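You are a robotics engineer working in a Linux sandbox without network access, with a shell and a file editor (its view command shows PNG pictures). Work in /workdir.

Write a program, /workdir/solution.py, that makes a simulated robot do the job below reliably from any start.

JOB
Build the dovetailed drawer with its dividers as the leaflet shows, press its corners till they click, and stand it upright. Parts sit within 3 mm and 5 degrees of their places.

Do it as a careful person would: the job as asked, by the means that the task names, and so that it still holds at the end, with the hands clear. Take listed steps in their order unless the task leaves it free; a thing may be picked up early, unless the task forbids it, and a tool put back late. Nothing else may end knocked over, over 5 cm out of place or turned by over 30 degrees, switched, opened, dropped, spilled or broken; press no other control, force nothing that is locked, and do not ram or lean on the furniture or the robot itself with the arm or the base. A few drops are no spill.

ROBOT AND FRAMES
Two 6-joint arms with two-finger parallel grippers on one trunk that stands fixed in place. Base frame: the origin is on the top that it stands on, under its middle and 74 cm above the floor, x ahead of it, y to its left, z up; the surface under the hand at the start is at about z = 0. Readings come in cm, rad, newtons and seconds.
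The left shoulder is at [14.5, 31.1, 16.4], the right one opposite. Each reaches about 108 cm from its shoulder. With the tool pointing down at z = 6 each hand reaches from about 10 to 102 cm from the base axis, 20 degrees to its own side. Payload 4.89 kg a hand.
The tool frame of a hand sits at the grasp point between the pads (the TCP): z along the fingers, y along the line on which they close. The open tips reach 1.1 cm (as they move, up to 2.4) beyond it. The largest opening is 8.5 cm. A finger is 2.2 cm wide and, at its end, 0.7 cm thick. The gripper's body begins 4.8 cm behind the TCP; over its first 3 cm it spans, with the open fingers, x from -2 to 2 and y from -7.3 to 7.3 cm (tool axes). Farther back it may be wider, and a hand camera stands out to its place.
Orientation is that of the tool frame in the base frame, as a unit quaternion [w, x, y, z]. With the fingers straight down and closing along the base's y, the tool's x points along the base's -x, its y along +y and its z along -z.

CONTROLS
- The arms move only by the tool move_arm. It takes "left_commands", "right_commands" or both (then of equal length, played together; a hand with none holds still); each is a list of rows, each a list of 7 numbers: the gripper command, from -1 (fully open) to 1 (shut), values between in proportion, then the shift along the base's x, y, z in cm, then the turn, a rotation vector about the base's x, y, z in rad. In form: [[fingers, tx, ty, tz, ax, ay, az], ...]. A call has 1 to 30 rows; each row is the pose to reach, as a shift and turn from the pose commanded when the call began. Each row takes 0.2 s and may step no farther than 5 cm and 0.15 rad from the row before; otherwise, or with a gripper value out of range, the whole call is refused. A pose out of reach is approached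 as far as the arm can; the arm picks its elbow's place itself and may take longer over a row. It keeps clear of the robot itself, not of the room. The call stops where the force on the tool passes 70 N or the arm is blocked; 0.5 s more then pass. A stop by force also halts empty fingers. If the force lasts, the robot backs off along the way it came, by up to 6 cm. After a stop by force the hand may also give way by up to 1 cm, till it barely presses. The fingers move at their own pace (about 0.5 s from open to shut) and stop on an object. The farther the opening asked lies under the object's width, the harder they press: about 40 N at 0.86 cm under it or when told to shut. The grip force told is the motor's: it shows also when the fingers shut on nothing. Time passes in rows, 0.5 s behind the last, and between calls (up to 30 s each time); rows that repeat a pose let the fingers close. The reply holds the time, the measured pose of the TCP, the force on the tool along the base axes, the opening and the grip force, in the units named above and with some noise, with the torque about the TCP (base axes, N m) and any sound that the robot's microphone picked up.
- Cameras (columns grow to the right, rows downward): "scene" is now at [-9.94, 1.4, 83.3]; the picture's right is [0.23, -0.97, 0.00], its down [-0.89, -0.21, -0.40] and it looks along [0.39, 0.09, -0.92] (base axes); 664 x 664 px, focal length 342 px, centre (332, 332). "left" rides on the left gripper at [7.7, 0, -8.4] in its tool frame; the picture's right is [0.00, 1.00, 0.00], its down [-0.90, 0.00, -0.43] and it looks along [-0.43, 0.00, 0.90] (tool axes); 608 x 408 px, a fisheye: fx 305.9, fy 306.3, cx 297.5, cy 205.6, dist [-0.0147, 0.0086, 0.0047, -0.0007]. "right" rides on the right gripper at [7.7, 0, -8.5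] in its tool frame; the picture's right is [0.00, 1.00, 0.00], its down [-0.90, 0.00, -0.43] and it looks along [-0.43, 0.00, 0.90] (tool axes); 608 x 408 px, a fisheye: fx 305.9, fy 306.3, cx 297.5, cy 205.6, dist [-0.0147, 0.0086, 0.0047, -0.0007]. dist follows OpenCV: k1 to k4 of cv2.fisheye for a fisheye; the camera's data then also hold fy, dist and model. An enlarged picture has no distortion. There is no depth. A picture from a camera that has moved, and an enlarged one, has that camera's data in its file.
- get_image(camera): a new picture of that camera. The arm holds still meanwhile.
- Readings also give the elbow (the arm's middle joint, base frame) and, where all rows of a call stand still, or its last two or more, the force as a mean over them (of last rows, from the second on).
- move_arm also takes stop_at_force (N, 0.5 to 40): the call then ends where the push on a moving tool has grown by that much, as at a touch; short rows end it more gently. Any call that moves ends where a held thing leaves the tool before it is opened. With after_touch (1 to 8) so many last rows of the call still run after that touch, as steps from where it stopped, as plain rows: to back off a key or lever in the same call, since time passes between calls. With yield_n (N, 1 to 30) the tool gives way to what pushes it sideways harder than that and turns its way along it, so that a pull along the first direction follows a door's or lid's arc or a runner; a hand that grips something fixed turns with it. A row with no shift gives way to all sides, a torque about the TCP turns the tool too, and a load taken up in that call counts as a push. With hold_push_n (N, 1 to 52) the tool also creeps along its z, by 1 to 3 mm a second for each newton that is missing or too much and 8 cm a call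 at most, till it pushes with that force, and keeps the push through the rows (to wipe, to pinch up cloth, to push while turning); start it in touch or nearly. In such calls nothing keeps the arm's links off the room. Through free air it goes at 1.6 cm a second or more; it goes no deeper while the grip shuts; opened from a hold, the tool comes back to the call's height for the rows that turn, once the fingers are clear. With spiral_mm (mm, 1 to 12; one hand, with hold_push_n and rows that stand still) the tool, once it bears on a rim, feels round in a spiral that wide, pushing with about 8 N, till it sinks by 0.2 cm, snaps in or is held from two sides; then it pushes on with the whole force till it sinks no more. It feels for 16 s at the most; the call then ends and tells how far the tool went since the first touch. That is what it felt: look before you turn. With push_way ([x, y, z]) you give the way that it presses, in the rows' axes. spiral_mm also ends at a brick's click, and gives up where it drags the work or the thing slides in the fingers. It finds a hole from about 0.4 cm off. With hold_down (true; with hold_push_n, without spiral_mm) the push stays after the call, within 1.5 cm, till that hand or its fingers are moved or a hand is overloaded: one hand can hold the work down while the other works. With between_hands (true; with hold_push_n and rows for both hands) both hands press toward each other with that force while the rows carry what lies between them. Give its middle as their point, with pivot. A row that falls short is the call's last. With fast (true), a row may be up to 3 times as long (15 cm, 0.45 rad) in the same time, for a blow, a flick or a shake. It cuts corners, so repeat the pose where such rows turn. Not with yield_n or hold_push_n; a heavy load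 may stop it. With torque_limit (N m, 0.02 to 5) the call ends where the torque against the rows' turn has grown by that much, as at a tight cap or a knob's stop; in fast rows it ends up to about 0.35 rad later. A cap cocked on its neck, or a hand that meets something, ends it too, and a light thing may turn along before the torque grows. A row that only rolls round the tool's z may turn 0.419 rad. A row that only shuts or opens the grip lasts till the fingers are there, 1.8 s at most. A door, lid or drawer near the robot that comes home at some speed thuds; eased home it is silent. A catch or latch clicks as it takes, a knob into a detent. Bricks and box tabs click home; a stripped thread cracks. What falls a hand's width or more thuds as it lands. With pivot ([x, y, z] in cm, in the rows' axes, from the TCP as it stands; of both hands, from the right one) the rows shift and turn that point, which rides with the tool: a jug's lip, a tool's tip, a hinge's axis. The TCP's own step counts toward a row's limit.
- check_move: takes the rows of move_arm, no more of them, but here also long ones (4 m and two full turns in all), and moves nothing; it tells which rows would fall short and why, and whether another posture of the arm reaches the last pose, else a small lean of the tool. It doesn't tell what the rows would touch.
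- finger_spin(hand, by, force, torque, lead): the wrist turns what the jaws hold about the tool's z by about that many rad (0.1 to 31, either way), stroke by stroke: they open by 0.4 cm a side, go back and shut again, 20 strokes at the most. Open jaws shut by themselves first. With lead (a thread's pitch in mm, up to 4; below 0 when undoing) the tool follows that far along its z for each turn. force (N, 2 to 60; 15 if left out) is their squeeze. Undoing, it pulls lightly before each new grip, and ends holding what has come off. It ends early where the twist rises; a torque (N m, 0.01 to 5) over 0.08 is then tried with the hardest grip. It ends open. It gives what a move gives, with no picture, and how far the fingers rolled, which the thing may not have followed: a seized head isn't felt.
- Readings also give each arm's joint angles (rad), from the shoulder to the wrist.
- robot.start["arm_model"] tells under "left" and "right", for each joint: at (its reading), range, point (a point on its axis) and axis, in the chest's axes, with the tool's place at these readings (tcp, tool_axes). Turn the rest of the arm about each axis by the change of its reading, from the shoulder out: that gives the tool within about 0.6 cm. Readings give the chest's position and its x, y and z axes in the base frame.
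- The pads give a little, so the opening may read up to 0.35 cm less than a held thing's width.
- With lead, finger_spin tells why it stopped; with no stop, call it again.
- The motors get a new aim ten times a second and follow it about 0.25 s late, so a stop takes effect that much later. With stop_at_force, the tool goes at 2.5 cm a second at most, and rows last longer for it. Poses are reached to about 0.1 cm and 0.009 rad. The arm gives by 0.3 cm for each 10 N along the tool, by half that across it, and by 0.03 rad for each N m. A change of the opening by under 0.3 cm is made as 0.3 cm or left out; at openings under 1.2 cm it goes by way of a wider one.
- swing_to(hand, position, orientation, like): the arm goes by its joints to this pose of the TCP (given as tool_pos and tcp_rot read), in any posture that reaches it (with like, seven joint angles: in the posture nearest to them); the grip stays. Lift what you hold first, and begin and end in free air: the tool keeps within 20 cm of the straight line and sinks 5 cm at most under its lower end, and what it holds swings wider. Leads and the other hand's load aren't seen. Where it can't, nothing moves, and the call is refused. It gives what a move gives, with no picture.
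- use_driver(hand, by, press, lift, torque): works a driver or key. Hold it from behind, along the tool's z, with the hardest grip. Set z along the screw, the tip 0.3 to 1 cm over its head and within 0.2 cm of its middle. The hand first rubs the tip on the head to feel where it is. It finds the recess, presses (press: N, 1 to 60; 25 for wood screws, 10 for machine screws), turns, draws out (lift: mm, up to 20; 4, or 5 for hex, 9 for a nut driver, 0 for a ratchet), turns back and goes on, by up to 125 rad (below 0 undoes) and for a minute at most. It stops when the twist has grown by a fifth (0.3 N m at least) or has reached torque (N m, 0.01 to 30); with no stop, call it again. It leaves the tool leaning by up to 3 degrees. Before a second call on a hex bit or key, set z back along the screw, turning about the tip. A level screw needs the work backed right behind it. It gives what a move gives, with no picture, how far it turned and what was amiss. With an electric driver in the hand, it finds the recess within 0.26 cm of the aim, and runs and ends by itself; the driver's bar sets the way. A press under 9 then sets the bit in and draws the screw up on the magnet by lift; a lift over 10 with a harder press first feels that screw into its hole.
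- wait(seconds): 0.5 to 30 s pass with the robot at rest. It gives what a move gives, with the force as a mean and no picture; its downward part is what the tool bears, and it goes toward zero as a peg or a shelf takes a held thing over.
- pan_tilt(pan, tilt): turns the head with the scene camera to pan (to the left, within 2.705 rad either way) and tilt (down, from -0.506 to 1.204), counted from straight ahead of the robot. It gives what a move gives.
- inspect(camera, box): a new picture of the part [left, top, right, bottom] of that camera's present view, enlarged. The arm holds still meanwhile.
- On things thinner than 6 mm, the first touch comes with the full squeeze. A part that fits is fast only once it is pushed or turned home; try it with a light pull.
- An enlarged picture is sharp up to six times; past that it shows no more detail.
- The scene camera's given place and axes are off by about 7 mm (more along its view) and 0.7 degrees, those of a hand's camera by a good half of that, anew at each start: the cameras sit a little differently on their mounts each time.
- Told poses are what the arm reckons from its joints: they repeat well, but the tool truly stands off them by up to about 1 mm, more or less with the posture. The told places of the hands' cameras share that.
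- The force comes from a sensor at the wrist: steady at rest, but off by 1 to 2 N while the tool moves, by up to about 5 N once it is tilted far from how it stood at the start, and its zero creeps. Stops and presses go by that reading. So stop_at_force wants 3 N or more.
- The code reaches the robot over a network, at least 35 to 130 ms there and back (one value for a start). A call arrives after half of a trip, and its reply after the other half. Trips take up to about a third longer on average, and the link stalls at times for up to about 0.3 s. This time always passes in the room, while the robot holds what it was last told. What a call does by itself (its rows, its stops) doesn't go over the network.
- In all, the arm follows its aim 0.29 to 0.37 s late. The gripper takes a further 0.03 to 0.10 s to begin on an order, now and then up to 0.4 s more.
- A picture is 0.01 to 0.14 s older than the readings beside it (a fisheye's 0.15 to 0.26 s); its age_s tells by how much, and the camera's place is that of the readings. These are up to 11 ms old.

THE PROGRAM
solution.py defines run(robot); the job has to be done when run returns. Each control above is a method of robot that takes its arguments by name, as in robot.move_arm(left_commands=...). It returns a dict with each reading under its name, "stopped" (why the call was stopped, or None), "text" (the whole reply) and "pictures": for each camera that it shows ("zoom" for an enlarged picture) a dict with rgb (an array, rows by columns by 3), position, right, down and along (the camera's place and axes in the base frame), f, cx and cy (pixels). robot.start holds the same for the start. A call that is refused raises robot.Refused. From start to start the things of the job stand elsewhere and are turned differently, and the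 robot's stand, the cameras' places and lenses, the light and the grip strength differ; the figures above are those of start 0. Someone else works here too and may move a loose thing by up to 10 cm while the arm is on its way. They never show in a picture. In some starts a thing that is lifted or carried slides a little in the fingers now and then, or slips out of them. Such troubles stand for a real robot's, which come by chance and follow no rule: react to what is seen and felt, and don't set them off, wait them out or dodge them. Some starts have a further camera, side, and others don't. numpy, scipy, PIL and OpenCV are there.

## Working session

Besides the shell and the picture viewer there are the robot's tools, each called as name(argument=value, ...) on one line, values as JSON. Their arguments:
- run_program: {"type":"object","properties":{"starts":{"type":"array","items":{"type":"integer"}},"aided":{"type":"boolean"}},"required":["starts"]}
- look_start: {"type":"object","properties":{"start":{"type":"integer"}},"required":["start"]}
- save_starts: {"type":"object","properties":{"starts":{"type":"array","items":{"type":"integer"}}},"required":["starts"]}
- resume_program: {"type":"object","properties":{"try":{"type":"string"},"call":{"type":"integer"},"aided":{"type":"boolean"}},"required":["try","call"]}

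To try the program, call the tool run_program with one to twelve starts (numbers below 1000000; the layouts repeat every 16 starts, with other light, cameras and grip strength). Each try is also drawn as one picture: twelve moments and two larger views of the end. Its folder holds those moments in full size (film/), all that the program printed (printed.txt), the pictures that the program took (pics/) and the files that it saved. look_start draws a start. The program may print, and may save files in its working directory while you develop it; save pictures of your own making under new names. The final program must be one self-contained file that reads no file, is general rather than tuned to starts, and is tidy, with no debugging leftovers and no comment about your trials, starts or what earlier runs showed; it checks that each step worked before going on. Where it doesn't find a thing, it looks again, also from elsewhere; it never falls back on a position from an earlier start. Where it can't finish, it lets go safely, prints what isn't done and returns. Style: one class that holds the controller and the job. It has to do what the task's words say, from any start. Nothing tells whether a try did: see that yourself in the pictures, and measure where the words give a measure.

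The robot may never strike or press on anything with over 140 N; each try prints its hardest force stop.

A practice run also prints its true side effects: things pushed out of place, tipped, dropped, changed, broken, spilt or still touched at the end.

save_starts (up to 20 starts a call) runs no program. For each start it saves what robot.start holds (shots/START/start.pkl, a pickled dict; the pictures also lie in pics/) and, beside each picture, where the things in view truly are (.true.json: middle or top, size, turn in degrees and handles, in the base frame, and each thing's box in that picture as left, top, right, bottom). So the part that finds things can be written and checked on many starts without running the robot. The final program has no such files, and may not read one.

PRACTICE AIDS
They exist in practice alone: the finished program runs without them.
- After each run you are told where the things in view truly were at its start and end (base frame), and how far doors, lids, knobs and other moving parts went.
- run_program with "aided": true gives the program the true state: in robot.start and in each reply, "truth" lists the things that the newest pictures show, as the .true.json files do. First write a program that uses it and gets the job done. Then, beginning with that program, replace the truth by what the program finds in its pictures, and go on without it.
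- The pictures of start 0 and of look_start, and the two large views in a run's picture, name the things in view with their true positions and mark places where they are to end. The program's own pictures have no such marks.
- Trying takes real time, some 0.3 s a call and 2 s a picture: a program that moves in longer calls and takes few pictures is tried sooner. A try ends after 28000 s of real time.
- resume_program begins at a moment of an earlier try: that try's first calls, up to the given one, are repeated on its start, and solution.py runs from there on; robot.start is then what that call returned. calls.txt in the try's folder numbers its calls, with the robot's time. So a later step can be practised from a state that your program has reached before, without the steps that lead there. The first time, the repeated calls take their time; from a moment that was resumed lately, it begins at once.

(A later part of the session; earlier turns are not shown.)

```bash
cd /workdir && cat src/b_arm.py src/c_models.py src/d_robot.py
```

```text
# ---------------------------------------------------------------- the arms

HANDS = ("left", "right")
OTHER = {"left": "right", "right": "left"}
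UPPER_ARM, FOREARM, WRIST_OFFSET, WRIST, HAND = 42.5, 39.2, 13.4, 10.0, 24.2
FOREARM_MARGIN, WRIST_MARGIN = 2.4, 1.2
DOWN = pose(axes=np.diag([-1.0, 1.0, -1.0]))


def tool_pose(place, yaw=0.0, lean=0.0):
    """Fingers down, then leaning by `lean` degrees towards the heading `yaw`; the camera is on the other side."""
    return pose(place) @ spin(Z, yaw) @ spin(Y, -lean) @ DOWN


def make_arm(start, hand):
    model = start["arm_model"][hand]
    chest = pose(start["chest position"], np.array(start["chest axes"]).T)
    return Record(base=apply(chest, model["point"][0]), side=1 if hand == "left" else -1,
                  limits=np.array(model["range"])[[0, 1, 3, 4, 5, 6]])


def joints_for(arm, tool):
    """The joint angles, elbow up, that put the tool at a pose; None if there are none."""
    wrist = tool[:3, 3] - HAND * tool[:3, 2] - arm.base
    radius = np.hypot(*wrist[:2])
    if radius < WRIST_OFFSET + 1:
        return None
    azimuth = np.arctan2(wrist[1], wrist[0]) + arm.side * np.arcsin(WRIST_OFFSET / radius)
    out, across = np.array([[np.cos(azimuth), np.sin(azimuth), 0], [-np.sin(azimuth), np.cos(azimuth), 0]])
    link = np.cross(tool[:3, 2], across)
    link /= np.linalg.norm(link)
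    ahead, up = (wrist - WRIST * link) @ np.c_[out, Z]
    cosine = (ahead ** 2 + up ** 2 - UPPER_ARM ** 2 - FOREARM ** 2) / (2 * UPPER_ARM * FOREARM)
    if abs(cosine) > 1:
        return None
    elbow = np.arccos(cosine)
    shoulder = np.arctan2(ahead, up) - np.arctan2(FOREARM * np.sin(elbow), UPPER_ARM + FOREARM * cosine)
    return np.array([-arm.side * azimuth, shoulder, elbow, shoulder + elbow + np.arctan2(link[2], link @ out),
                     np.arccos(-arm.side * tool[:3, 2] @ across),
                     arm.side * np.arctan2(-link @ tool[:3, 1], -link @ tool[:3, 0])])


def posture(arm, joints):
    """The tool's pose, and the corners of the arm's centre line from the base to the wrist."""
    azimuth, shoulder, elbow, pitch, tilt, roll = joints * [-arm.side, 1, 1, 1, 1, arm.side]
    out, across = np.array([[np.cos(azimuth), np.sin(azimuth), 0], [-np.sin(azimuth), np.cos(azimuth), 0]])
    pitch -= shoulder + elbow
    link, offset = np.cos(pitch) * out + np.sin(pitch) * Z, -arm.side * WRIST_OFFSET * across
    corners = np.cumsum([arm.base, offset, UPPER_ARM * (np.sin(shoulder) * out + np.cos(shoulder) * Z), -offset,
                         FOREARM * (np.sin(shoulder + elbow) * out + np.cos(shoulder + elbow) * Z), offset, WRIST * link], 0)
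    along = np.sin(tilt) * np.cross(across, link) - arm.side * np.cos(tilt) * across
    x = np.sin(roll) * np.cross(along, link) - np.cos(roll) * link
    return pose(corners[-1] + HAND * along, np.c_[x, np.cross(along, x), along]), corners


def tip_reach(opening):
    """How far the fingertips stand out beyond the TCP."""
    return np.sqrt(5.7 ** 2 - max(opening / 2 - 0.63, 0) ** 2) - 3.3


@functools.lru_cache(None)
def gripper(opening):
    tip, half = tip_reach(opening), opening / 2
    pieces = [block((-3.8, 3.8), (-4.3, 4.3), (-14.2, -6.3)), block((-2, 2), (-3.7, 3.7), (-6.3, -4.8))]
    for s in (-1, 1):
        root = block((-1.5, 1.5), (s * (half - 0.05), s * (half + 2.2)), [tip - 3.8])
        pieces += [np.vstack([root, block((-1.2, 1.2), (s * (half - 0.05), s * (half + 0.9)), [tip + 0.1])]),
                   np.vstack([root, block((-2, 2), (s * 0.5, s * 6.5), [-6.5])])]
    return bulk(pieces)


def beads(start, end, radius, count=4):
    """Balls (centre and radius) along a line."""
    balls = np.full((count, 4), float(radius))
    balls[:, :3] = start + np.arange(count)[:, None] * np.subtract(end, start) / (count - 1)
    return balls


def finger_balls(opening):
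    tip, half = tip_reach(opening), opening / 2
    return np.vstack([[(-0.6, s * (half + 0.35), tip - 0.55, 0.55), (0.6, s * (half + 0.35), tip - 0.55, 0.55),
                       (0, s * (half + 0.3), tip - 2, 1.1), (0, s * (half + 0.6), tip - 3.3, 1.2),
                       (0, s * (half + 0.8), tip - 4.8, 2), (0, s * (half / 2 + 2.8), -6, 2)] for s in (-1, 1)])


def hand_balls(tool, opening):
    """Balls that fill a hand, by its sections."""
    sections = dict(camera=beads((7.7, 0, -9.5), (4.5, 0, -11.5), 2.8, 2), palm=beads((0, 0, -9), (0, 0, -18), 4.3),
                    fingers=finger_balls(opening))
    return {name: np.c_[apply(tool, balls[:, :3]), balls[:, 3]] for name, balls in sections.items()}


def arm_balls(arm, joints, opening):
    """Balls that fill an arm, by its sections."""
    tool, c = posture(arm, joints)
    lateral, link, along = (c[1] - c[0]) / WRIST_OFFSET, (c[6] - c[5]) / WRIST, tool[:3, 2]
    return Record(root=np.vstack([beads(c[0] - 14 * Z, c[0] + 2 * Z, 6, 5),
                                  beads(c[1] - 9.6 * lateral, c[1] + 2.4 * lateral, 6),
                                  beads(c[1] + 0.4 * lateral, c[2] + 0.4 * lateral, 5, 13)]),
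                  forearm=np.vstack([beads(c[2], c[3] - 3 * lateral, 6.5, 3), beads(c[3], c[4], 4.5, 12)]),
                  wrist=np.vstack([beads(c[4] - 1.3 * lateral, c[5] - 0.7 * lateral, 4),
                                   beads(c[5] - link, c[6] + link, 4), beads(c[6] - 2 * along, c[6] + 6 * along, 4, 3)]),
                  **hand_balls(tool, opening))


POLE = np.vstack([beads((0, 0, 2), (0, 0, 7), 5, 2), beads((-3.7, 0, 10), (-15.7, 0, 70), 1.2, 25)])


def pinch(point, yaw, lean, width):
    """The tool pose whose fingertips, shut on this width, reach down to the point with their lower corners."""
    aside = 1.1 * np.clip(lean / 45, -1, 1)
    lift = (1.1 - abs(aside)) * abs(np.sin(np.radians(lean)))
    return shift(z=lift) @ tool_pose(point, yaw, lean) @ shift(x=-aside, z=-tip_reach(width))


@functools.lru_cache(None)
def pinches(width, bite):
    """Pinches from above on a board that lies along x, each with its distance from the middle."""
    return [(pinch((offset, 0, -bite), yaw, lean, width), abs(offset))
            for yaw in (0, 180) for lean in range(-45, 46, 15) for offset in (0, 1.5, -1.5, 3, -3, 5, -5, 7, -7)]


def holds(part):
    """All the ways to pinch a board, in its own frame."""
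    low, high = part.handle.points.min(0), part.handle.points.max(0)
    size = high - low
    for (along, across, up), sign in itertools.product(itertools.permutations(range(3)), (1, -1)):
        if size[along] > 15 and size[across] < 6:
            y, z = np.eye(3)[across], sign * np.eye(3)[up]
            face = pose((low + high + z * size) / 2, np.c_[np.cross(y, z), y, z])
            for tool, offset in pinches(size[across], min(part.bite, size[up] - 0.12)):
                yield Record(tool=face @ tool, offset=offset, up=z, width=size[across], opening=size[across] + part.slack)


def squeezed(grip, shape):
    """A part's pose in the tool's frame once the pads have set it square and midway between them."""
    axis = abs(grip[1, :3]).argmax()
    grip = turn(np.cross(grip[:3, axis] * np.sign(grip[1, axis]), Y)) @ grip
    return shift(y=-apply(grip, (shape.points.min(0) + shape.points.max(0)) / 2)[1]) @ grip


def slack_doubt(grip):
    """How a held part may lie otherwise than thought, in its own axes: the pads leave it three ways."""
    closing = abs(grip[1, :3]) > 0.7
    return np.r_[np.where(closing, 0.08, 0.3), np.where(closing, 0.04, 0.008)]


def roomiest(options):
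    """Of the options, each a cost, its gaps and a choice, the one whose least gap most outweighs its cost.
    Gives that gap and the choice, which is None if all are too tight."""
    best, result = -np.inf, (-np.inf, None)
    for cost, gaps, choice in sorted(options, key=lambda option: option[0]):
        for spare in itertools.accumulate(gaps, min, initial=2.0):
            if spare < 0.2 or spare - cost <= best:
                break
        else:
            best, result = spare - cost, (spare, choice)
    return result


def between(start, goal, pace):
    """Evenly spaced poses after the start, up to the goal, no more than `pace` cm apart."""
    step = difference(start, goal)
    count = int(np.ceil(max(np.linalg.norm(step[:3]) / pace, np.linalg.norm(step[3:]) / 0.1) - 1e-6))
    return [moved(start, step * (i + 1) / count) for i in range(count)]


def swing(arm, start, goal):
    """Tool poses after the start, up to the goal, as the joints turn evenly."""
    probes = [posture(arm, joints)[0] for joints in np.linspace(start, goal, 5)]
    longest = max(max(np.linalg.norm(step[:3]) / 3.0, np.linalg.norm(step[3:]) / 0.11)
                  for step in map(difference, probes, probes[1:]))
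    return [posture(arm, joints)[0] for joints in np.linspace(start, goal, int(4 * longest) + 2)[1:]]
# ---------------------------------------------------------------- the parts
# Drawer frame: x from front to back, y from its underside to its open top, z from its left side to its right.

HEIGHT, WIDTH, INSIDE, THICK = 5.6, 18.9, 9.3, 1.0
GROOVE, GROOVE_DEPTH, PLAY = (0.94, 1.43), 0.42, 0.03
BOTTOM_Y = sum(GROOVE) / 2
WALLS = ("back", "front")
CLICKS = 3  # back, front and right side each click once as their corners come home
DADOS, DADO_WIDTH, SLOTS = (WIDTH / 2 - 2.89, WIDTH / 2 + 2.89), 0.67, (-3.2, 3.2)
FRONT = Record(way=-1, thick=1.4, flare=0.2, tails=((0.82, 2.32), (3.28, 4.78)))
BACK = Record(way=1, thick=1.0, flare=0.19, tails=((0.815, 4.585),))
TIPPING_GRASP = tool_pose((INSIDE + BACK.thick / 2, HEIGHT - 1.9, WIDTH / 2), -90, 45) @ shift(z=-tip_reach(BACK.thick))
FOOTPRINT = block(np.linspace(-INSIDE - 2.4, INSIDE + 1, 12), np.linspace(-WIDTH, HEIGHT, 12), [1])


def side_pieces(outer, inner):
    floor = inner + np.sign(outer - inner) * GROOVE_DEPTH
    xs = (PLAY - INSIDE, INSIDE - PLAY)
    pieces = [block(xs, (0, HEIGHT), (outer, floor)), block(xs, (0, GROOVE[0]), (floor, inner)),
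              block(xs, (GROOVE[1], HEIGHT), (floor, inner))]
    for wall in (FRONT, BACK):
        for low, high in wall.tails:
            tip = block([wall.way * (INSIDE + wall.thick)], (low - wall.flare, high + wall.flare), (outer, inner))
            pieces.append(np.vstack([block([wall.way * xs[1]], (low, high), (outer, inner)), tip]))
    return pieces


def wall_pieces(wall):
    def depth(*values):
        return [wall.way * (INSIDE + value) for value in values]

    zs = (THICK, WIDTH - THICK)
    pieces = [block(depth(GROOVE_DEPTH, wall.thick), (0, HEIGHT), zs), block(depth(0, GROOVE_DEPTH), (0, GROOVE[0]), zs)]
    cuts = [zs[0]] + [z + s * DADO_WIDTH / 2 for z in DADOS for s in (-1, 1)] + [zs[1]]
    pieces += [block(depth(0, GROOVE_DEPTH), (GROOVE[1], HEIGHT), cuts[i:i + 2]) for i in (0, 2, 4)]
    sockets = [(y + s * PLAY, y + s * (PLAY + wall.flare)) for tail in wall.tails for y, s in zip(tail, (-1, 1))]
    cuts = [(0, 0)] + sockets + [(HEIGHT, HEIGHT)]
    for low, high in zip(cuts[::2], cuts[1::2]):
        for root, tip, way in ((zs[0], 0, 1), (zs[1], WIDTH, -1)):
            pieces.append(np.vstack([block(depth(d), (low[k] + ease, high[k] - ease), levels)
                                     for ease, levels in ((0, (root, tip + way * 0.12)), (0.12, [tip]))
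                                     for k, d in enumerate((ease, wall.thick - ease))]))
    return pieces


def knob_piece():
    angles = np.arange(8) * np.pi / 4
    return np.array([[-INSIDE - d, 2.95 + 0.95 * np.cos(a), WIDTH / 2 + 0.95 * np.sin(a)]
                     for a in angles for d in (1.4, 3.0)])


def bottom_pieces():
    def plate(x, z, half):
        return block((-x, x), (BOTTOM_Y - half, BOTTOM_Y + half), (WIDTH / 2 - z, WIDTH / 2 + z))

    return [np.vstack([plate(8.85, 8.4, 0.2), plate(9.08, 8.4, 0.09), plate(9.05, 8.85, 0.08)]),
            np.vstack([plate(9.45, 7.0, 0.2), plate(9.26, 8.4, 0.2), plate(9.65, 7.38, 0.09), plate(9.46, 8.4, 0.09)])]


def divider_pieces(half, slots, solid_half):
    """Own frame: x along it, y across it, z up from its lower edge."""
    def bar(xs, low, high):
        return np.vstack([block(xs, (-0.3, 0.3), (low + 0.1 * (low == 0), high - 0.1 * (high == 3.8))),
                          block(xs, (-0.2, 0.2), (low, high))])

    cuts = [-half] + [x + s * 0.34 for x in slots for s in (-1, 1)] + [half]
    return [bar(cuts[i:i + 2], *(solid_half if i % 2 else (0, 3.8))) for i in range(5)]


def stand_pieces(half, top):
    """A holder for boards that stand along its x."""
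    return [block((-7, 7), (-half, half), (0, 1))] + [block((s * 5, s * 6.6), (-half, half), (1, top)) for s in (-1, 1)]


def make_parts():
    """All things by name, each lying as it does in the kit.  To be fitted, a part is held across its own y.

    sure: share of its edges that proves it is found; bite: how far the fingertips go over it at the most;
    slack: how much wider than it the fingers open; ruddy: how much redder than the table it is at the least;
    seats: its possible poses in the drawer; ready: height above the seat just before it engages;
    keys: points that have to meet; sights: good directions, in its own frame, to watch that from."""
    def sights(x, y, z):
        return unit(block((-x, x), (-y, y), [z]))

    def wall(kind, rounded, place, sure):
        x = kind.way * (INSIDE + kind.thick / 2)
        return Record(shape=solid(wall_pieces(kind), rounded), pose=place @ spin(Y, 90), sure=sure, slack=1.2,
                      keys=np.array([(x, HEIGHT / 2, 1), (x, HEIGHT / 2, 6)]), sights=sights(0, 0.9, 0.45))

    def divider(shape, y, seat):
        return Record(shape=shape, pose=shift(0, y, 1), sure=0.55, slack=1.8, ready=4.6,
                      seats=[seat, seat @ spin(Z, 180)], keys=block(shape.box[[0, -1], 0], [0], [0]),
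                      sights=sights(0, 0.8, 0.6), stand="rack", ruddy=0.17)

    long = solid(divider_pieces(9.65, SLOTS, (0, 1.9)))
    short = solid(divider_pieces(8.4, np.subtract(DADOS, WIDTH / 2), (1.9, 3.8)))
    along = shift(y=BOTTOM_Y + 0.2) @ spin(X, -90)
    across = shift(z=WIDTH / 2) @ along @ spin(Z, 90)
    parts = {
        "left side": Record(shape=solid(side_pieces(0, THICK)), pose=SAME, sure=0.78),
        "back": wall(BACK, [], shift(z=INSIDE + BACK.thick), 0.78),
        "front": wall(FRONT, [knob_piece()], shift(z=-INSIDE), 0.55),
        "bottom": Record(shape=solid(bottom_pieces(), outline=True), pose=shift(0, -BOTTOM_Y, 0.4), sure=0.5, bite=3,
                         slack=3.6, seats=[SAME, spin(Z, 180, (0, BOTTOM_Y, 0))], ready=17.9, stand="holder",
                         keys=block((-9.4, 9.4), [BOTTOM_Y], [1]), sights=sights(0.62, 0.28, 0.7)),
        "right side": Record(shape=solid(side_pieces(WIDTH, WIDTH - THICK)), pose=shift(z=THICK - WIDTH), sure=0.78,
                             keys=block((-10, 10), [HEIGHT / 2], [WIDTH - 0.5]), sights=sights(0, 0.94, 0.34)),
        "first long divider": divider(long, 5.7, shift(z=DADOS[0]) @ along),
        "second long divider": divider(long, 1.9, shift(z=DADOS[1]) @ along),
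        "first short divider": divider(short, -1.9, shift(x=SLOTS[0]) @ across),
        "second short divider": divider(short, -5.7, shift(x=SLOTS[1]) @ across),
        "rack": Record(shape=solid(stand_pieces(8, 2.8)), pose=SAME, sure=0.55, stand="rack"),
        "holder": Record(shape=solid(stand_pieces(4, 3.4)), pose=SAME, sure=0.45, stand="holder"),
        "leaflet": Record(shape=solid([np.vstack([block((-9.65, 9.65), (-21, 21), [0]), block([3.75], (-21, 21), [26.5])])],
                                      spacing=1), pose=SAME, sure=0.5)}
    usual = dict(stand=None, lost=True, fallen=False, ruddy=-1, bite=1.7, slack=1.6, seats=[SAME], ready=1.4)
    return {name: Record(**{**usual, "name": name, "handle": part.shape, **vars(part)}) for name, part in parts.items()}
# ---------------------------------------------------------------- the robot at work

TRIES = 12


class Trouble(Exception):
    """A step did not go as it should."""


class DrawerBuilder:
    def __init__(self, robot):
        self.robot, self.now = robot, robot.start
        self.arms = {hand: make_arm(robot.start, hand) for hand in HANDS}
        self.aim = {hand: self.tool(hand) for hand in HANDS}
        self.jaw = {hand: -1.0 for hand in HANDS}
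        self.held = {hand: None for hand in HANDS}
        self.cameras = {hand: Record(lens=robot.start["pictures"][hand], pose=SAME, told=SAME,
                                     eye=inverse(self.tool(hand)) @ camera_pose(robot.start["pictures"][hand]),
                                     doubt=[0.4, 0.4, 0.7] + [0.007] * 3) for hand in HANDS}
        self.parts = make_parts()
        self.drawer = self.parts["left side"]
        self.members = [(self.drawer.shape, SAME)]
        self.unseen = Record(shape=bulk([block((5, 120), (-120, 120), (-1, 20)), block((50, 120), (-120, 120), (0, 28))]),
                             pose=SAME)
        self.mat, self.site, self.walls, self.clicks, self.setbacks = None, None, WALLS, 0, []
        self.dice, self.mood = np.random.default_rng(0), np.zeros((2, 3, 4))

    def whim(self, hand, tool):
        """A chance cost of a pose, drawn anew after each setback, that makes the next try differ from the last."""
        return np.sum(self.mood[HANDS.index(hand)] * tool[:3] * [1, 1, 1, 0.03])

    # ------------------------------------------------------------ moving

    def tool(self, hand):
        w, x, y, z = self.now[hand + "_tcp_rot"]
        return pose(self.now[hand + "_tool_pos"], Rotation.from_quat([x, y, z, w]).as_matrix())

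    def opening(self, hand):
        return self.now[hand + "_gripper_width"]

    def force(self, hand):
        return np.array(self.now.get(hand + "_mean force", self.now[hand + "_force"]))

    def feel(self):
        """Takes in the last reply: clicks, and whether a held part is still there."""
        self.clicks += str(self.now.get("heard")).count("snap")
        for hand, part in self.held.items():
            if part:
                part.pose = self.tool(hand) @ part.grip
                if "left the tool" in str(self.now["stopped"]) or self.opening(hand) < part.width / 2:
                    self.held[hand], part.lost, part.fallen = None, True, True
                    raise Trouble(f"the {part.name} slipped out of the fingers")

    def play(self, hand, path, guard=None):
        """Runs the tool through the poses; True if a touch of `guard` newtons ended that early."""
        options = {"stop_at_force": guard} if guard else {}
        for k in range(0, len(path), 28):
            stretch = path[k:k + 28]
            rows = [[self.jaw[hand]] + difference(self.aim[hand], tool).tolist() for tool in stretch]
            self.now = self.robot.move_arm(**{hand + "_commands": rows}, **options)
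            miss = difference(stretch[-1], self.tool(hand))
            give = 0.05 * np.linalg.norm(self.force(hand))
            short = np.linalg.norm(miss[:3]) > 0.4 + give or np.linalg.norm(miss[3:]) > 0.03 + 0.1 * give
            stopped = self.now["stopped"]
            self.aim[hand] = self.tool(hand) if stopped or short else stretch[-1]
            self.feel()
            if guard and stopped:
                return True
            if stopped or short:
                raise Trouble(f"the {hand} arm did not get through ({stopped or 'out of reach'})")
        return False

    def move(self, hand, goal, pace=1.0, guard=None):
        return self.play(hand, between(self.aim[hand], goal, pace) + [goal] * 2, guard)

    def fingers(self, hand, opening):
        command = float(np.clip(1 - opening / 4.25, -1, 1))
        if command != self.jaw[hand]:
            self.jaw[hand] = command
            self.play(hand, [self.aim[hand]])

    def free_hands(self):
        return [hand for hand in HANDS if not self.held[hand]]

    def things(self, *apart):
        return [part for part in self.parts.values() if not part.lost and all(part is not other for other in apart)]

    def sections(self, hand, tool):
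        """The balls that fill an arm, by its sections."""
        return vars(arm_balls(self.arms[hand], joints_for(self.arms[hand], tool), self.opening(hand)))

    def arm_body(self, hand, tool):
        """An arm as an obstacle, with the distance that the robot keeps from itself."""
        return Record(balls=np.vstack([balls + [0, 0, 0, 2 if name == "camera" else 4]
                                       for name, balls in self.sections(hand, tool).items()]))

    def obstacles(self, hand):
        """All that stands in this hand's way, the other arm included."""
        return [self.arm_body(OTHER[hand], self.aim[OTHER[hand]]), self.unseen] + self.things(self.held[hand])

    def room(self, hand, tool, bodies, opening, load=None, handled=(), deft=1):
        """The least gap between the arm, with its tool at this pose, and itself or the bodies.
        The fingers may touch those that are handled, and their gap to the others counts `deft` times."""
        arm = self.arms[hand]
        joints = joints_for(arm, tool)
        if joints is None or (abs(joints - arm.limits.mean(1)) > np.ptp(arm.limits, axis=1) / 2 - 0.06).any():
            return -np.inf
        mine = arm_balls(arm, joints, opening)
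        stiff = np.vstack([mine.wrist + [0, 0, 0, WRIST_MARGIN], mine.camera, mine.palm])
        outer, trunk = np.vstack([mine.fingers, stiff]), np.vstack([mine.root, POLE])
        if (outer[:, 2] - outer[:, 3]).min() < -0.1 or abs(np.cos(joints[4])) > 0.83 or joints[2] < 0.25:
            return -np.inf
        gaps = [gap(np.vstack([mine.wrist, mine.palm, mine.fingers]), trunk).min() - 4,
                gap(mine.camera, np.vstack([trunk, mine.forearm])).min() - 2.2]
        if load is not None:
            points = apply(tool @ load.grip, load.shape.points[::6])
            outer = np.vstack([outer, as_balls(points)])
            gaps += [points[:, 2].min(), gap(outer, trunk).min()]
        outer = np.vstack([outer, mine.forearm + [0, 0, 0, FOREARM_MARGIN]])
        weights = np.where(np.arange(len(outer)) < len(mine.fingers), deft, 1)
        return min(gaps + [(clearance(outer, body) * weights).min() for body in bodies]
                   + [clearance(stiff, body).min() for body in handled])

    def route(self, hand, goal, tries=400):
        """Poses that lead to the goal by the joints: detours grow from both ends till they meet."""
        arm, bodies = self.arms[hand], self.obstacles(hand)

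        def room(tool):
            return min(self.room(hand, tool, bodies, self.opening(hand), self.held[hand]), tool[2, 3] - 2.4)

        def wanted(tool):
            return min(2.5, *(spare + 0.15 * np.linalg.norm(tool[:3, 3] - place) for place, spare in ends))

        def free(start, end):
            path = swing(arm, start, end)
            return all(room(tool) >= wanted(tool) for offset in (2, 0, 3, 1) for tool in path[offset::4])

        ends = [(tool[:3, 3], room(tool) - 0.3) for tool in (self.aim[hand], goal)]
        if ends[1][1] < -0.3:
            return None
        trees = [[[joints_for(arm, tool)]] for tool in (self.aim[hand], goal)]
        for attempt in range(tries):
            mine, others = trees[attempt % 2], trees[1 - attempt % 2]
            branch = mine[self.dice.integers(len(mine))]
            if attempt:
                step = self.dice.normal([0, 0, 8, 0, 0, 0], [5, 5, 5, 0.15, 0.15, 0.15]) * self.dice.uniform(0.3, 1.5)
                joints = joints_for(arm, moved(posture(arm, branch[-1])[0], step))
                if joints is None or not free(branch[-1], joints):
                    continue
                branch = branch + [joints]
                mine.append(branch)
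            partner = max(others, key=lambda other: posture(arm, other[-1])[0][2, 3] * self.dice.random())
            if free(branch[-1], partner[-1]):
                stops, path = (partner + branch[::-1]) if attempt % 2 else (branch + partner[::-1]), []
                while len(stops) > 1:
                    last = next(k for k in range(len(stops) - 1, 0, -1) if k == 1 or free(stops[0], stops[k]))
                    path += swing(arm, stops[0], stops[last])
                    stops = stops[last:]
                return path + [goal] * 2
        return None

    def travel(self, hand, goal):
        path = self.route(hand, goal)
        if path is None:
            raise Trouble(f"there is no free way for the {hand} arm")
        self.play(hand, path)

    def back_off(self, hand):
        """Draws the empty fingers clear: along their length, or straight up if the arm has no room for that."""
        ways, bodies = (self.aim[hand] @ shift(z=-6), shift(z=6) @ self.aim[hand]), self.obstacles(hand)[:2]
        self.move(hand, max(ways, key=lambda tool: min(self.room(hand, tool, bodies, self.opening(hand)), 0)), guard=15)

    def fixtures(self, hand):
        """What stands in this hand's way besides the parts, while the other hand is parked."""
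        return [self.arm_body(OTHER[hand], self.parking(OTHER[hand])), self.unseen]

    def parking(self, hand):
        return tool_pose((34, self.arms[hand].side * 60, 35), self.arms[hand].side * 30)

    def park(self, hand):
        if np.linalg.norm(difference(self.aim[hand], self.parking(hand))) > 0.5:
            self.travel(hand, self.parking(hand))
```

```bash
cd /workdir && cat src/e_seeing.py
```

```text
    # ------------------------------------------------------------ seeing

    def screens(self, hand, tool):
        """What of the robot may come before this hand's camera, with its tool at this pose."""
        other = OTHER[hand]
        mine, theirs = self.sections(hand, tool), self.sections(other, self.tool(other))
        links = [arm[name] for arm in (mine, theirs) for name in ("root", "forearm", "wrist")] + [theirs["camera"]]
        return [Record(balls=np.vstack(links)), Record(shape=gripper(round(self.opening(hand), 1)), pose=tool),
                Record(shape=gripper(round(self.opening(other), 1)), pose=self.tool(other))]

    def view(self, hand, points, margin=10):
        """An enlarged picture of the points by a hand's camera."""
        camera = self.cameras[hand]
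        lens, size = camera.lens, np.array(camera.lens["rgb"].shape[1::-1])
        local = apply(inverse(self.tool(hand) @ camera.eye @ camera.pose), points)
        radius = np.hypot(local[:, 0], local[:, 1])
        angle = np.arctan2(radius, local[:, 2])
        bent = angle * np.polyval(list(lens["dist"][::-1]) + [1], angle ** 2) / np.maximum(radius, 1e-9)
        pixels = np.clip(local[:, :2] * bent[:, None] * lens["f"] + [lens["cx"], lens["cy"]], 0, size)
        middle, half = (pixels.max(0) + pixels.min(0)) / 2, np.clip(np.ptp(pixels, axis=0) / 2 + margin, 50, 240)
        box = np.clip([middle - half, middle + half], 0, size).astype(int).ravel().tolist()
        view = make_view(self.robot.inspect(camera=hand, box=box)["pictures"]["zoom"], camera, 0.01)
        view.screens = self.screens(hand, self.tool(hand))
        return view

    def vantage(self, hand, spots, sights, ranges, watched=(), sweeps=()):
        """Takes the hand to where its camera sees the spots from near one of the directions `sights`, past all
        but the watched things and clear of the other arm's poses `sweeps`; False if there is no such place."""
        middle, arm = spots.mean(0), self.arms[hand]
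        self.fingers(hand, 8.5)
        bodies = self.obstacles(hand) + [self.arm_body(OTHER[hand], tool) for tool in sweeps]
        mount, present = inverse(self.cameras[hand].eye), joints_for(arm, self.aim[hand])
        rolls, options, choices = [spin(Z, roll) @ spin(X, -9) for roll in range(0, 360, 45)], [], []
        for azimuth, elevation in itertools.product(range(0, 360, 15), (10, 20, 32, 45, 58, 70, 82)):
            axes = spin(Z, azimuth) @ spin(Y, 90 + elevation)
            angle = np.arccos(np.clip(max(sights @ -axes[:3, 2]), -1, 1))
            for far, roll in itertools.product(ranges if angle < 0.7 else (), rolls):
                eye = pose(middle - far * axes[:3, 2]) @ axes @ roll
                joints, local = joints_for(arm, eye @ mount), apply(inverse(eye), spots)
                if joints is not None and (abs(local[:, :2]) < local[:, 2:] * [1.0, 0.65]).all():
                    options.append((angle + far / 50 + 0.06 * abs(joints - present).max() + self.whim(hand, eye) / 3, eye))
        for cost, eye in sorted(options, key=lambda option: option[0]):
            tool = eye @ mount
            if len(choices) < 80 and tool[2, 3] > 6 and self.room(hand, tool, bodies, 8.5) > 2:
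                screens = self.screens(hand, tool) + self.things(*watched)
                choices.append((cost + 2 * np.any([hidden(body, spots, eye[:3, 3]) for body in screens], 0).mean(), tool))
        for _, tool in sorted(choices, key=lambda choice: choice[0])[:8]:
            path = self.route(hand, tool, 80)
            if path:
                self.play(hand, path)
                return True
        return False

    def overview(self, place, sight=Z):
        """A view from above of the table around a place, by the nearer free hand; none if neither gets there."""
        place = np.r_[place[:2], 0]
        spots = place + block((-11, 0, 11), (-11, 0, 11), [0])
        for hand in sorted(self.free_hands(), key=lambda hand: np.linalg.norm(self.arms[hand].base - place)):
            self.park(OTHER[hand])
            if self.vantage(hand, spots, unit(np.array([sight])), (46, 50), self.things()):
                return [self.view(hand, place + block((-20, 20), (-20, 20), [0]), 0)]
        return []

    def inside_mat(self, points):
        """How far the points lie inside the mat's outline."""
        return -(self.mat[:, :2] @ np.atleast_2d(points)[:, :2].T + self.mat[:, 2:]).max(0)

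    def grounded(self, body):
        """The lift that sets a body on the mat or on the bare table."""
        return shift(z=0.2 * (self.inside_mat(centre(body))[0] > 0) - apply(body.pose, body.shape.points)[:, 2].min())

    def group(self, part):
        """The part with all that shares a holder with it."""
        return [other for other in self.parts.values() if other is part or part.stand and other.stand == part.stand]

    def locate(self, part, views):
        """Moves a part and its group to where the views show them best; True if that is sure."""
        group = self.group(part)
        whole, known, best, found = together(group), self.things(*group), 0, SAME
        for place, view in candidates(views, whole, known):
            guess = Record(shape=whole.shape, pose=place)
            far = max(np.linalg.norm(centre(guess) - view.pose[:3, 3]) / 45, 1)
            search([view], guess, lattice((E[0], 0.6 * far, 0.2), (E[1], 0.6 * far, 0.2), (E[5], 0.06, 0.02)), blur=0.25)
            probes = [Record(shape=body.shape, pose=guess.pose @ body.pose, doubt=[0.5 * far] * 3 + [0.02] * 3)
                      for body in group]
            fit([view], probes, known, far * np.array([0.5, 0.3, 0.2, 0.15]))
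            merit = np.mean([probe.share * framed(view, apply(probe.pose, probe.shape.points)).mean() for probe in probes])
            if merit > best:
                best, found = merit, self.grounded(guess) @ guess.pose
        for body in group:
            body.pose, body.merit, body.lost = found @ body.pose, best, best < min(body.sure for body in group)
        return not part.lost

    def retrieve(self, part, place):
        """Looks around a place, from three sides, for a fallen part, however it lies."""
        views = [view for sight in ((0.3, 0.45, 1), (-0.3, 0, 1), (0.3, -0.45, 1)) for view in self.overview(place, sight)]
        if part is self.drawer and len(self.members) > 1:
            for angle in (90, 0):
                if part.lost:
                    part.pose = part.origin @ spin(X, angle)
                    part.fallen = not self.locate(part, views)
        elif len(views) > 1:
            self.pick_out(part, views)

    def pick_out(self, part, views):
        """Moves a part to the pose, resting on the table or on the known things, that the views show best."""
        known, (frame, half), last, best = self.things(part), plank(part.shape), part.pose[:3, :3], 0
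        fresh = [unexplained(view, known, part.ruddy) for view in views]
        places = [box @ inverse(frame) @ twin for box in planks(fresh, half, known) for twin in twins(part.shape)]
        for place in [part.origin] + places:
            guess = Record(shape=part.shape, pose=place, doubt=[0.5] * 3 + [0.1] * 3)
            fit(views, [guess], known, (0.3, 0.2, 0.15))
            points = as_balls(apply(guess.pose, part.shape.points))
            sunk = min([points[:, 2].min()] + [np.percentile(clearance(points, body), 10) for body in known])
            merit = guess.share * search(fresh, guess, np.zeros((1, 6)), known) * (100 + np.trace(last.T @ place[:3, :3]))
            if guess.share > 0.35 and sunk > -0.4 and merit > best:
                best, part.pose, part.merit, part.lost = merit, guess.pose, guess.share, guess.share < min(part.sure, 0.55)

    def find(self, part, views=()):
        """Looks for a part in the views, then from above where it seems to be, then from other places.
        A faint find counts once the next look agrees with it."""
        way, places = part.pose[:3, 1], block((26, 48), range(-48, 73, 24), [0])
        if views:
            self.locate(part, views)
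        for place in [centre(part)] + sorted(places, key=lambda place: np.linalg.norm(place - centre(part))):
            if not part.lost:
                break
            before, part.merit = centre(part), 0
            self.retrieve(part, place) if part.fallen else self.locate(part, self.overview(place))
            if part.merit > 0.65 * part.sure and np.linalg.norm(centre(part) - before) < 1:
                for body in self.group(part):
                    body.lost = False
        if part.name == "front" and not part.fallen and part.pose[:3, 1] @ way < 0:
            # Face down, the front looks alike both ways round.
            part.pose = slid(part, centre(part), 180)
        if part.lost:
            raise Trouble(f"the {part.name} is nowhere to be seen")

    def survey(self):
        """Finds the mat by the head camera, and all the things around it by the hands' cameras."""
        for hand in HANDS:
            self.move(hand, shift(z=max(0, 36 - self.aim[hand][2, 3])) @ self.aim[hand], 2.5)
        for hand in HANDS:
            self.park(hand)
        for pan in (0.0, 0.4, -0.4, None):
            scene = make_view(self.robot.get_image(camera="scene")["pictures"]["scene"], Record(pose=SAME), 0.01)
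            outline = green_sheet(scene)
            if outline is not None:
                break
            if pan is None:
                raise Trouble("the mat is nowhere to be seen")
            self.now = self.robot.pan_tilt(pan=pan, tilt=1.15)
        middle = np.r_[(outline.min(0) + outline.max(0)) / 2, 0]
        box = project(scene, middle + block((16, 50), (-40, 40), (0, 28)))
        box = np.clip([box.min(0), box.max(0)], 0, scene.mask.shape[::-1]).astype(int).ravel().tolist()
        behind = make_view(self.robot.inspect(camera="scene", box=box)["pictures"]["zoom"], scene.mount, 0.01)
        views = self.overview(middle + 50 * Y) + self.overview(middle + 25 * Y)
        for view in self.overview(middle):
            views.append(view)
            outline = next(sheet for sheet in (green_sheet(view), outline) if sheet is not None)
        self.mat = ConvexHull(outline).equations
        views += self.overview(middle + (-6, -30, 0)) + self.overview(middle + (17, -32, 0))
        leaflet = self.parts["leaflet"]
        self.find(leaflet, [behind])
        behind.stance.doubt = stance_doubt(1)
        refit(views + [behind], leaflet, (), (1.8, 1.2, 0.7, 0.4), 2)
        for name in ("left side", "back", "rack", "right side", "front", "holder"):
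            part = self.parts[name]
            if name == "front":
                part.pose = slid(part, centre(part), heading(self.parts["back"].pose[:3, 1]) - heading(part.pose[:3, 1]))
            self.find(part, views)
        self.unseen = Record(shape=bulk([block((10, 80), (-120, 120), (0, 28))]), pose=shift(x=centre(leaflet)[0]))

    def calibrate(self, hand):
        """Finds how the camera truly sits on the hand, from several views of the left side."""
        side, camera, views = self.drawer, self.cameras[hand], []
        if side.lost:
            self.find(side)
        self.park(OTHER[hand])
        self.fingers(hand, 8.5)
        before, bodies, taken = side.pose, self.obstacles(hand), [np.zeros(4)]
        stops = []
        for dx, dy, yaw in block((-4, 0, 4, 9), (-10, -5, 0, 5, 10), range(-120, 121, 20)):
            tool = tool_pose(centre(side) + (dx, dy, 21.5), yaw)
            local = apply(inverse(tool @ camera.eye), corners(side))
            if (abs(local[:, :2]) < local[:, 2:] * [0.9, 0.6]).all() and self.room(hand, tool, bodies, 8.5) > 2:
                stops.append((np.r_[dx, dy, 10 * np.cos(np.radians(yaw)), 10 * np.sin(np.radians(yaw))], tool))
        while stops and len(views) < 5:
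            stop, tool = stops.pop(np.argmax([np.linalg.norm(stop - taken, axis=1).min() for stop, _ in stops]))
            path = self.route(hand, tool, 80)
            if path:
                self.play(hand, path)
                taken.append(stop)
                view, probe = self.view(hand, corners(side), 25), Record(shape=side.shape, pose=side.pose)
                search([view], probe, lattice((E[0], 2, 0.25), (E[1], 2, 0.25), (E[2], 1, 0.5), (E[5], 0.06, 0.02)), blur=0.3)
                view.stance.pose, view.stance.doubt = side.pose @ inverse(probe.pose) @ view.stance.pose, stance_doubt(0.02)
                views.append(view)
        refit(views, side, (), (0.35, 0.25, 0.15, 0.1, 0.06), 2, mounts=[camera])
        if len(views) < 3 or side.share < side.sure:
            side.pose, side.lost, camera.pose = before, True, SAME
            raise Trouble(f"the {hand} camera could not be calibrated")

    def spot(self, hand, part, wide=True):
        """Pins a resting part down by one picture from where the hand is; it is lost if it is not about there."""
        group, along = self.group(part), lengthwise(part)
        before, whole = [body.pose for body in group], together(group)
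        view = self.view(hand, corners(whole if wide else part), 30)
        ways = np.r_[along, 0, 0, 0], np.r_[np.cross(Z, along), 0, 0, 0], E[5]
        if wide:
            search([view], whole, lattice(*zip(ways, (9, 1.8, 0.09), (0.3, 0.3, 0.03))), self.things(*group), 0.3)
            for body in group:
                body.pose = whole.pose @ body.pose
        search([view], part, lattice(*zip(ways, (1.2, 0.5, 0.03), (0.1, 0.1, 0.01))), self.things(), 0.12)
        refit([view], part, self.things(), (0.25, 0.15, 0.1, 0.06))
        if part.share < part.sure * (0.55 if self.setbacks else 0.65) or part.seen < 30:
            for body, place in zip(group, before):
                body.pose, body.lost = place, True
            raise Trouble(f"the {part.name} is not where it was")

    def glances(self, hand, regions, both):
        """Views of the regions by this hand's camera, whose place counts as true, and by the other's."""
        views = []
        for side, spread in ((hand, 0.02), (OTHER[hand], 0.12))[:1 + both]:
            mine = [self.view(side, points, 5) for points in regions]
            for view in mine:
                view.stance = mine[0].stance
                view.stance.doubt = stance_doubt(spread)
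            views += mine
        return views

    def gauge(self, hand, part, views, far, beside=()):
        """Measures how a held part lies, together with the bodies beside it, and so how it has slid in the fingers."""
        bodies, results = [part, *beside], []
        starts = [[body.pose for body in bodies]]
        unslide(views, part, self.tool(hand), beside, far)
        part.doubt = slack_doubt(part.grip)
        for poses in starts + [[body.pose for body in bodies], None]:
            for body, place in zip(bodies, poses or max(results, key=lambda result: result[0])[1]):
                body.pose = place
            part.told = part.pose
            fit(views, bodies, self.things(), (0.2, 0.12, 0.07, 0.05) if poses else (0.07, 0.05))
            results.append((part.share, [body.pose for body in bodies]))
        if part.share < 0.3:
            part.pose = self.tool(hand) @ part.grip
            raise Trouble(f"the {part.name} is not where it should be in the fingers")
        part.grip = inverse(self.tool(hand)) @ part.pose

    def examine(self, hand, part):
        """Looks at the inner face of a held wall to see on which side its groove runs."""
        inward = unit((centre(self.drawer) - centre(part)) * [1, 1, 0]) + 0.5 * Z
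        if self.vantage(OTHER[hand], corners(part), unit(inward[None]), (26, 32, 38), [part]):
            views, shares = self.glances(hand, [corners(part)], True), []
            for twin in twins(part.shape)[::3]:
                probe = Record(shape=part.shape, pose=part.pose @ twin, doubt=slack_doubt(part.grip))
                unslide(views, probe, self.tool(hand), self.things(part), 3.5)
                fit(views, [probe], self.things(part))
                shares.append((probe.share + 0.04 * (twin is SAME), twin))
            twin = max(shares, key=lambda share: share[0])[1]
            part.grip, part.pose, part.fallen = part.grip @ twin, part.pose @ twin, False
            if twin is not SAME:
                raise Trouble(f"the {part.name} is the wrong way round")

    def look(self, hand, part, watched, close):
        """Measures how the held part lies to the drawer."""
        drawer, before = self.drawer, self.drawer.pose
        keys = apply(shift(z=self.misfit(part)[:, 2].mean()) @ drawer.pose @ part.seat, part.keys)
        cubes = [key + block(*[(-3, 3) if close else (-7, 7)] * 3) for key in keys]
        views = self.glances(hand, cubes if close else [np.vstack(cubes)], watched)
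        if not close:
            search(views, drawer, lattice((E[0], 1.2, 0.15), (E[1], 1.2, 0.15), (E[5], 0.06, 0.015)), self.things(), 0.2)
        refit(views, drawer, self.things(), (0.3, 0.2, 0.12), 0.3)
        if drawer.share < 0.3:
            drawer.pose, drawer.lost = before, True
            raise Trouble("the drawer is not where it was")
        self.gauge(hand, part, views, 1.5 if close else 3.5, [drawer])
        return views

    def seated(self, hand, part, watched):
        """Whether the pictures show the held part in its seat, or there about as clearly as anywhere."""
        views = self.look(hand, part, watched, False)
        probe = Record(shape=part.shape, pose=self.drawer.pose @ part.seat, doubt=[0.06] * 3 + [0.004] * 3)
        fit(views, [probe], self.things(part), (0.1, 0.07, 0.05))
        return abs(self.misfit(part)).max() < 0.35 or probe.share > part.share - 0.06
```

```bash
cd /workdir && cat src/f_handling.py
```

```text
    # ------------------------------------------------------------ handling

    def effort(self, hand, tool):
        """How awkward a pose is for a hand."""
        return 2 * (1 + tool[2, 2]) + np.linalg.norm(tool[:2, 3] - self.arms[hand].base[:2]) / 100 + self.whim(hand, tool)

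    def gaps(self, hand, tool, back, opening, bodies, handled=()):
        """The room that a hand has at a pose, and on its way there."""
        yield self.room(hand, tool, bodies, opening, handled=handled, deft=3)
        yield self.room(hand, pose(back) @ tool, bodies, opening, handled=handled, deft=3)

    def placings(self, hand, part, hold, base, bodies):
        """The ways (cost, gaps, seat) in which a part, so held, can go into a drawer that has the pose `base`."""
        for seat in part.seats:
            tool = base @ seat @ hold.tool
            if tool[2, 2] < -0.5 and abs(hold.tool[1, 1]) > 0.9 and hold.offset < 6:
                yield (0.15 * hold.offset + self.effort(hand, tool),
                       self.gaps(hand, tool, (part.ready + 5) * Z, hold.opening, bodies), seat)

    def plan(self, part, base, others, choices):
        """The room, and the best hand and hold of the choices, for bringing a part into a drawer that has the pose
        `base`; without one, for taking it up by an end so that it can be handed over."""
        options = []
        for hand in self.free_hands():
            bodies = self.fixtures(hand) + others
            for hold in choices:
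                grasp, up = part.pose @ hold.tool, part.pose[:3, :3] @ hold.up
                if grasp[2, 2] < -0.5 and up[2] > -0.2:
                    outward = np.linalg.norm(np.cross(apply(hold.tool, -3 * Z) - part.shape.middle, hold.up))
                    ends = [(-0.4 * outward, (), None)] if base is None else self.placings(hand, part, hold, base, bodies)
                    for cost, gaps, seat in ends:
                        cost += self.effort(hand, grasp)
                        if seat is not None:
                            cost += 0.05 * np.linalg.norm(difference(part.pose, base @ seat)[3:])
                        taking = self.gaps(hand, grasp, 10 * up, hold.opening, bodies, [part])
                        options.append((cost, itertools.chain(taking, gaps), (hand, hold)))
        return roomiest(options)

    def clasp(self, hand, part, hold):
        """Sets the open fingers round a part from close by, and shuts them."""
        grasp = part.pose @ hold.tool
        self.move(hand, grasp, 0.4, guard=6)
        if (self.tool(hand) - grasp)[:3, 3] @ part.pose[:3, :3] @ hold.up > 0.35:
            raise Trouble(f"the fingers did not get round the {part.name}")
        self.fingers(hand, 0)
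        if not hold.width / 2 < self.opening(hand) < hold.width + 0.3:
            self.fingers(hand, hold.opening)
            raise Trouble(f"the fingers did not get hold of the {part.name}")
        part.grip, part.width = squeezed(inverse(self.tool(hand)) @ part.pose, part.shape), hold.width
        self.held[hand] = part

    def drag(self, part):
        """Slides a part that lies too tight for the fingers out into the open, under their shut tips."""
        others, (frame, half), options = self.things(part), plank(part.shape), []
        frame, points = part.pose @ frame, apply(part.pose, part.shape.points[::4]) + 0.3 * Z

        def free(places):
            return min(clearance(as_balls(places), body).min() for body in others)

        def gaps(hand, tool, step):
            yield 3 + 5 * min(free(np.vstack(np.linspace(points, points + step, 8))) - min(free(points), 0.3), 0)
            for goal in (tool, shift(z=7) @ tool, pose(step / 2) @ tool, pose(step) @ tool):
                yield self.room(hand, goal, self.fixtures(hand) + others, 0, deft=3)

        for angle, far, offset in itertools.product(range(0, 360, 15), (5, 9, 13), (-5, 0, 5)):
            step = apply(spin(Z, angle), far * lengthwise(part))
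            top = apply(frame, (offset, 0, np.copysign(half[2], frame[2, 2])))
            onto_mat = np.diff(self.inside_mat([top, top + step]).clip(-5, 0))[0]
            cost = 0.1 * far - 0.01 * step @ (top - frame[:3, 3]) - min(free([top + step]), 7) + max(onto_mat, 0)
            for hand, yaw in itertools.product(self.free_hands(), range(0, 360, 90)):
                tool = pinch(top, heading(frame[:3, 0]) + yaw, 0, 0)
                options.append((cost + self.effort(hand, tool), gaps(hand, tool, step), (hand, tool, step)))
        choice = roomiest(options)[1]
        if choice:
            hand, tool, step = choice
            self.touch(hand, tool)
            self.press(hand, 12)
            self.move(hand, pose(step) @ self.aim[hand], 0.5, guard=12)

    def touch(self, hand, tool):
        """Sets the shut fingertips down at this pose."""
        self.park(OTHER[hand])
        self.fingers(hand, 0)
        self.travel(hand, shift(z=7) @ tool)
        self.move(hand, shift(z=0.8) @ tool)
        if not self.move(hand, shift(z=-0.7) @ tool, 0.15, guard=5):
            raise Trouble("the fingertips met nothing")

    def pick_up(self, part, base):
        if part.lost:
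            self.find(part)
        others, choices, before = self.things(part), list(holds(part)), centre(part)
        choice = self.plan(part, base, others, choices)[1] or self.plan(part, None, others, choices)[1]
        if not choice:
            part.lost = True
            if part.fallen:
                self.drag(part)
            raise Trouble(f"there is no room to take the {part.name}")
        hand, hold = choice

        def above(height, aside=0.0):
            return part.pose @ pose(height * hold.up + aside * hold.tool[:3, 1]) @ hold.tool

        # Seen right on its edge, a thin plate shows too little of itself.
        aside = max((-1, 1), key=lambda way: self.room(hand, above(10, 7 * way), others, hold.opening)) * (hold.width < 0.5)
        self.park(OTHER[hand])
        self.fingers(hand, hold.opening)
        self.travel(hand, above(10, 7 * aside))
        self.spot(hand, part)
        if np.linalg.norm(centre(part) - before) > 3:
            raise Trouble(f"the {part.name} has been moved")
        self.move(hand, above(part.bite + 1.5, 3 * aside))
        self.spot(hand, part, wide=False)
        if aside:
            self.move(hand, above(part.bite + 1.5))
        self.clasp(hand, part, hold)
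        part.origin, part.stand = part.pose, None
        self.move(hand, shift(z=6) @ self.aim[hand], 0.7)
        return hand

    def meeting(self, giver, part, hold, place):
        """The gaps of both arms as a part, at this pose, passes from one hand to the other."""
        taker, bodies = OTHER[giver], self.things(part) + [self.unseen]
        giving, taking = place @ inverse(part.grip), place @ hold.tool
        yield self.room(giver, giving, bodies, part.width, part) - 1
        yield self.room(taker, taking, bodies, hold.opening) - 1
        yield from self.gaps(taker, taking, 9 * place[:3, :3] @ hold.up, hold.opening, [self.arm_body(giver, giving)])
        yield self.room(giver, giving @ shift(z=-6), [self.arm_body(taker, taking)], part.width + 2, deft=3)

    def hand_over(self, giver, base):
        """Passes the held part to the other hand, if possible into a hold in which it can be fitted."""
        part, taker = self.held[giver], OTHER[giver]
        self.park(taker)
        mine, bodies, options = inverse(part.grip), self.fixtures(taker) + self.things(part), []
        balls = np.vstack(list(hand_balls(mine, part.width + 2).values()))
        for hold in holds(part):
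            if gap(np.vstack(list(hand_balls(hold.tool, hold.opening).values())), balls).min() > 4:
                fits = roomiest(self.placings(taker, part, hold, base, bodies))[1] is not None
                cost = 0.15 * hold.offset + 1 + hold.tool[:3, 2] @ hold.up if fits else 5 - 0.4 * hold.offset
                apart = unit(apply(mine, -20 * Z) - apply(hold.tool, -20 * Z)) * self.arms[giver].side
                ahead = unit(np.cross(mine[:3, 2] + hold.tool[:3, 2] + 0.01, apart))
                for _ in range(40 if fits else 4):
                    middle = self.dice.uniform((30, -20, 14), (50, 20, 30))
                    place = (pose(middle) @ turn(self.dice.normal(0, (0.2, 0.5, 0.4)))
                             @ pose(axes=np.array([ahead, apart, np.cross(ahead, apart)])) @ pose(-part.shape.middle))
                    awkward = self.effort(giver, place @ mine) + self.effort(taker, place @ hold.tool)
                    options.append((cost + 0.3 * awkward + middle[2] / 30, self.meeting(giver, part, hold, place), (hold, place)))
        choice = roomiest(options)[1]
        if not choice or self.held[taker]:
            raise Trouble(f"the {part.name} cannot be handed over")
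        hold, place = choice
        self.travel(giver, place @ mine)
        self.fingers(taker, hold.opening)
        for height, far in ((9, 3.5), (part.bite + 2, 1)):
            goal = part.pose @ pose(height * hold.up) @ hold.tool
            self.travel(taker, goal) if far > 1 else self.move(taker, goal)
            before = part.pose
            self.gauge(giver, part, self.glances(taker, [corners(part)], True), far)
            if abs(corners(part) - apply(before, part.shape.box)).max() > 1.5:
                raise Trouble(f"the {part.name} has slid in the fingers")
        self.clasp(taker, part, hold)
        self.release(giver, self.opening(giver) + 2)
        return taker

    def fetch(self, part, base):
        """Gets a part into a hand, held so that it can go into a drawer that has the pose `base`; tells which hand."""
        hand = next((hand for hand in HANDS if self.held[hand] is part), None) or self.pick_up(part, base)
        for _ in range(4):
            tool = inverse(part.grip)
            hold = Record(tool=tool, opening=part.width + part.slack,
                          offset=abs(apply(tool, tip_reach(part.width) * Z) - part.shape.middle)[np.ptp(part.shape.box, axis=0).argmax()] - 0.7)
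            part.seat = roomiest(self.placings(hand, part, hold, base, self.fixtures(hand) + self.things(part)))[1]
            if part.seat is not None:
                self.park(OTHER[hand])
                return hand
            hand = self.hand_over(hand, base)
        raise Trouble(f"there is no way to hold the {part.name} for fitting it")

    def release(self, hand, opening):
        self.held[hand] = None
        self.move(hand, self.tool(hand), 0.3)
        self.fingers(hand, opening)
        self.back_off(hand)

    def misfit(self, part, height=0.0):
        """How far a part's key points are from their places, or from this height above them."""
        return apply(part.pose, part.keys) - apply(shift(z=height) @ self.drawer.pose @ part.seat, part.keys)

    def come_down(self, hand, goal):
        """Reaches the goal with every joint coming from the same side, so that their friction tells alike."""
        arm = self.arms[hand]
        joints, above = (joints_for(arm, tool) for tool in (goal, shift(z=1) @ goal))
        if joints is None or above is None:
            raise Trouble(f"the {hand} arm is at the end of its reach")
        start = posture(arm, above + np.where(above < joints - 0.002, -1, 1) * [0.005, 0, 0, 0.008, 0.012, 0.016])[0]
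        self.play(hand, between(self.aim[hand], start, 0.7) + [start] + between(start, goal, 0.3) + [goal] * 2)

    def align(self, hand, part, watched):
        """Brings the held part right over its seat, till a close look agrees."""
        for attempt in range(5):
            if attempt:
                self.look(hand, part, watched, True)
            settled = attempt and abs(self.misfit(part, part.ready)).max() < 0.3
            for _ in range(5):
                error = abs(self.misfit(part, part.ready))
                if (error <= (0.04, 0.04, 0.15)).all():
                    break
                step = difference(part.pose, shift(z=part.ready) @ self.drawer.pose @ part.seat, part.shape.middle)
                goal = moved(part.pose, step * (1 if error.max() > 0.15 else 0.7), part.shape.middle)
                self.come_down(hand, goal @ inverse(part.pose) @ self.aim[hand])
            if settled:
                return
        raise Trouble(f"the {part.name} does not come into line")

    def sink(self, hand, part):
        """Lowers the held part into its seat; where it catches, it feels round in a small circle."""
        catches = 0
        while catches < 3:
            height, top = self.misfit(part)[:, 2].mean(), self.aim[hand]
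            mouth, home = shift(z=-min(1.2, height)) @ top, shift(z=-height - 0.3) @ top
            self.play(hand, between(top, mouth, 0.12) + between(mouth, home, 0.25), guard=4 + catches)
            left = self.misfit(part)[:, 2].mean()
            if left < 0.28:
                return
            catches = catches + 1 if left > height - 0.6 else 0
            here, radius = shift(z=-0.1) @ self.aim[hand], 0.07 + 0.04 * catches
            self.play(hand, [spin(Z, 45 * k, here[:3, 3]) @ shift(x=radius) @ spin(Z, -45 * k, here[:3, 3]) @ here
                             for k in range(12)] + [here])
        raise Trouble(f"the {part.name} does not go in")

    def press(self, hand, least, clicks=0, stride=0.2):
        """Pushes straight down in steps with at least this force, and harder till so many clicks have been heard."""
        rest = self.force(hand)
        for _ in range(20):
            push = self.force(hand) - rest
            missing = (least if self.clicks >= clicks else 50) - push[2]
            if missing < 0:
                return
            deeper = min(stride, 0.1 + 0.03 * missing)
            self.move(hand, shift(0.012 * push[0], 0.012 * push[1], -deeper) @ self.aim[hand], stride / 2)
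```

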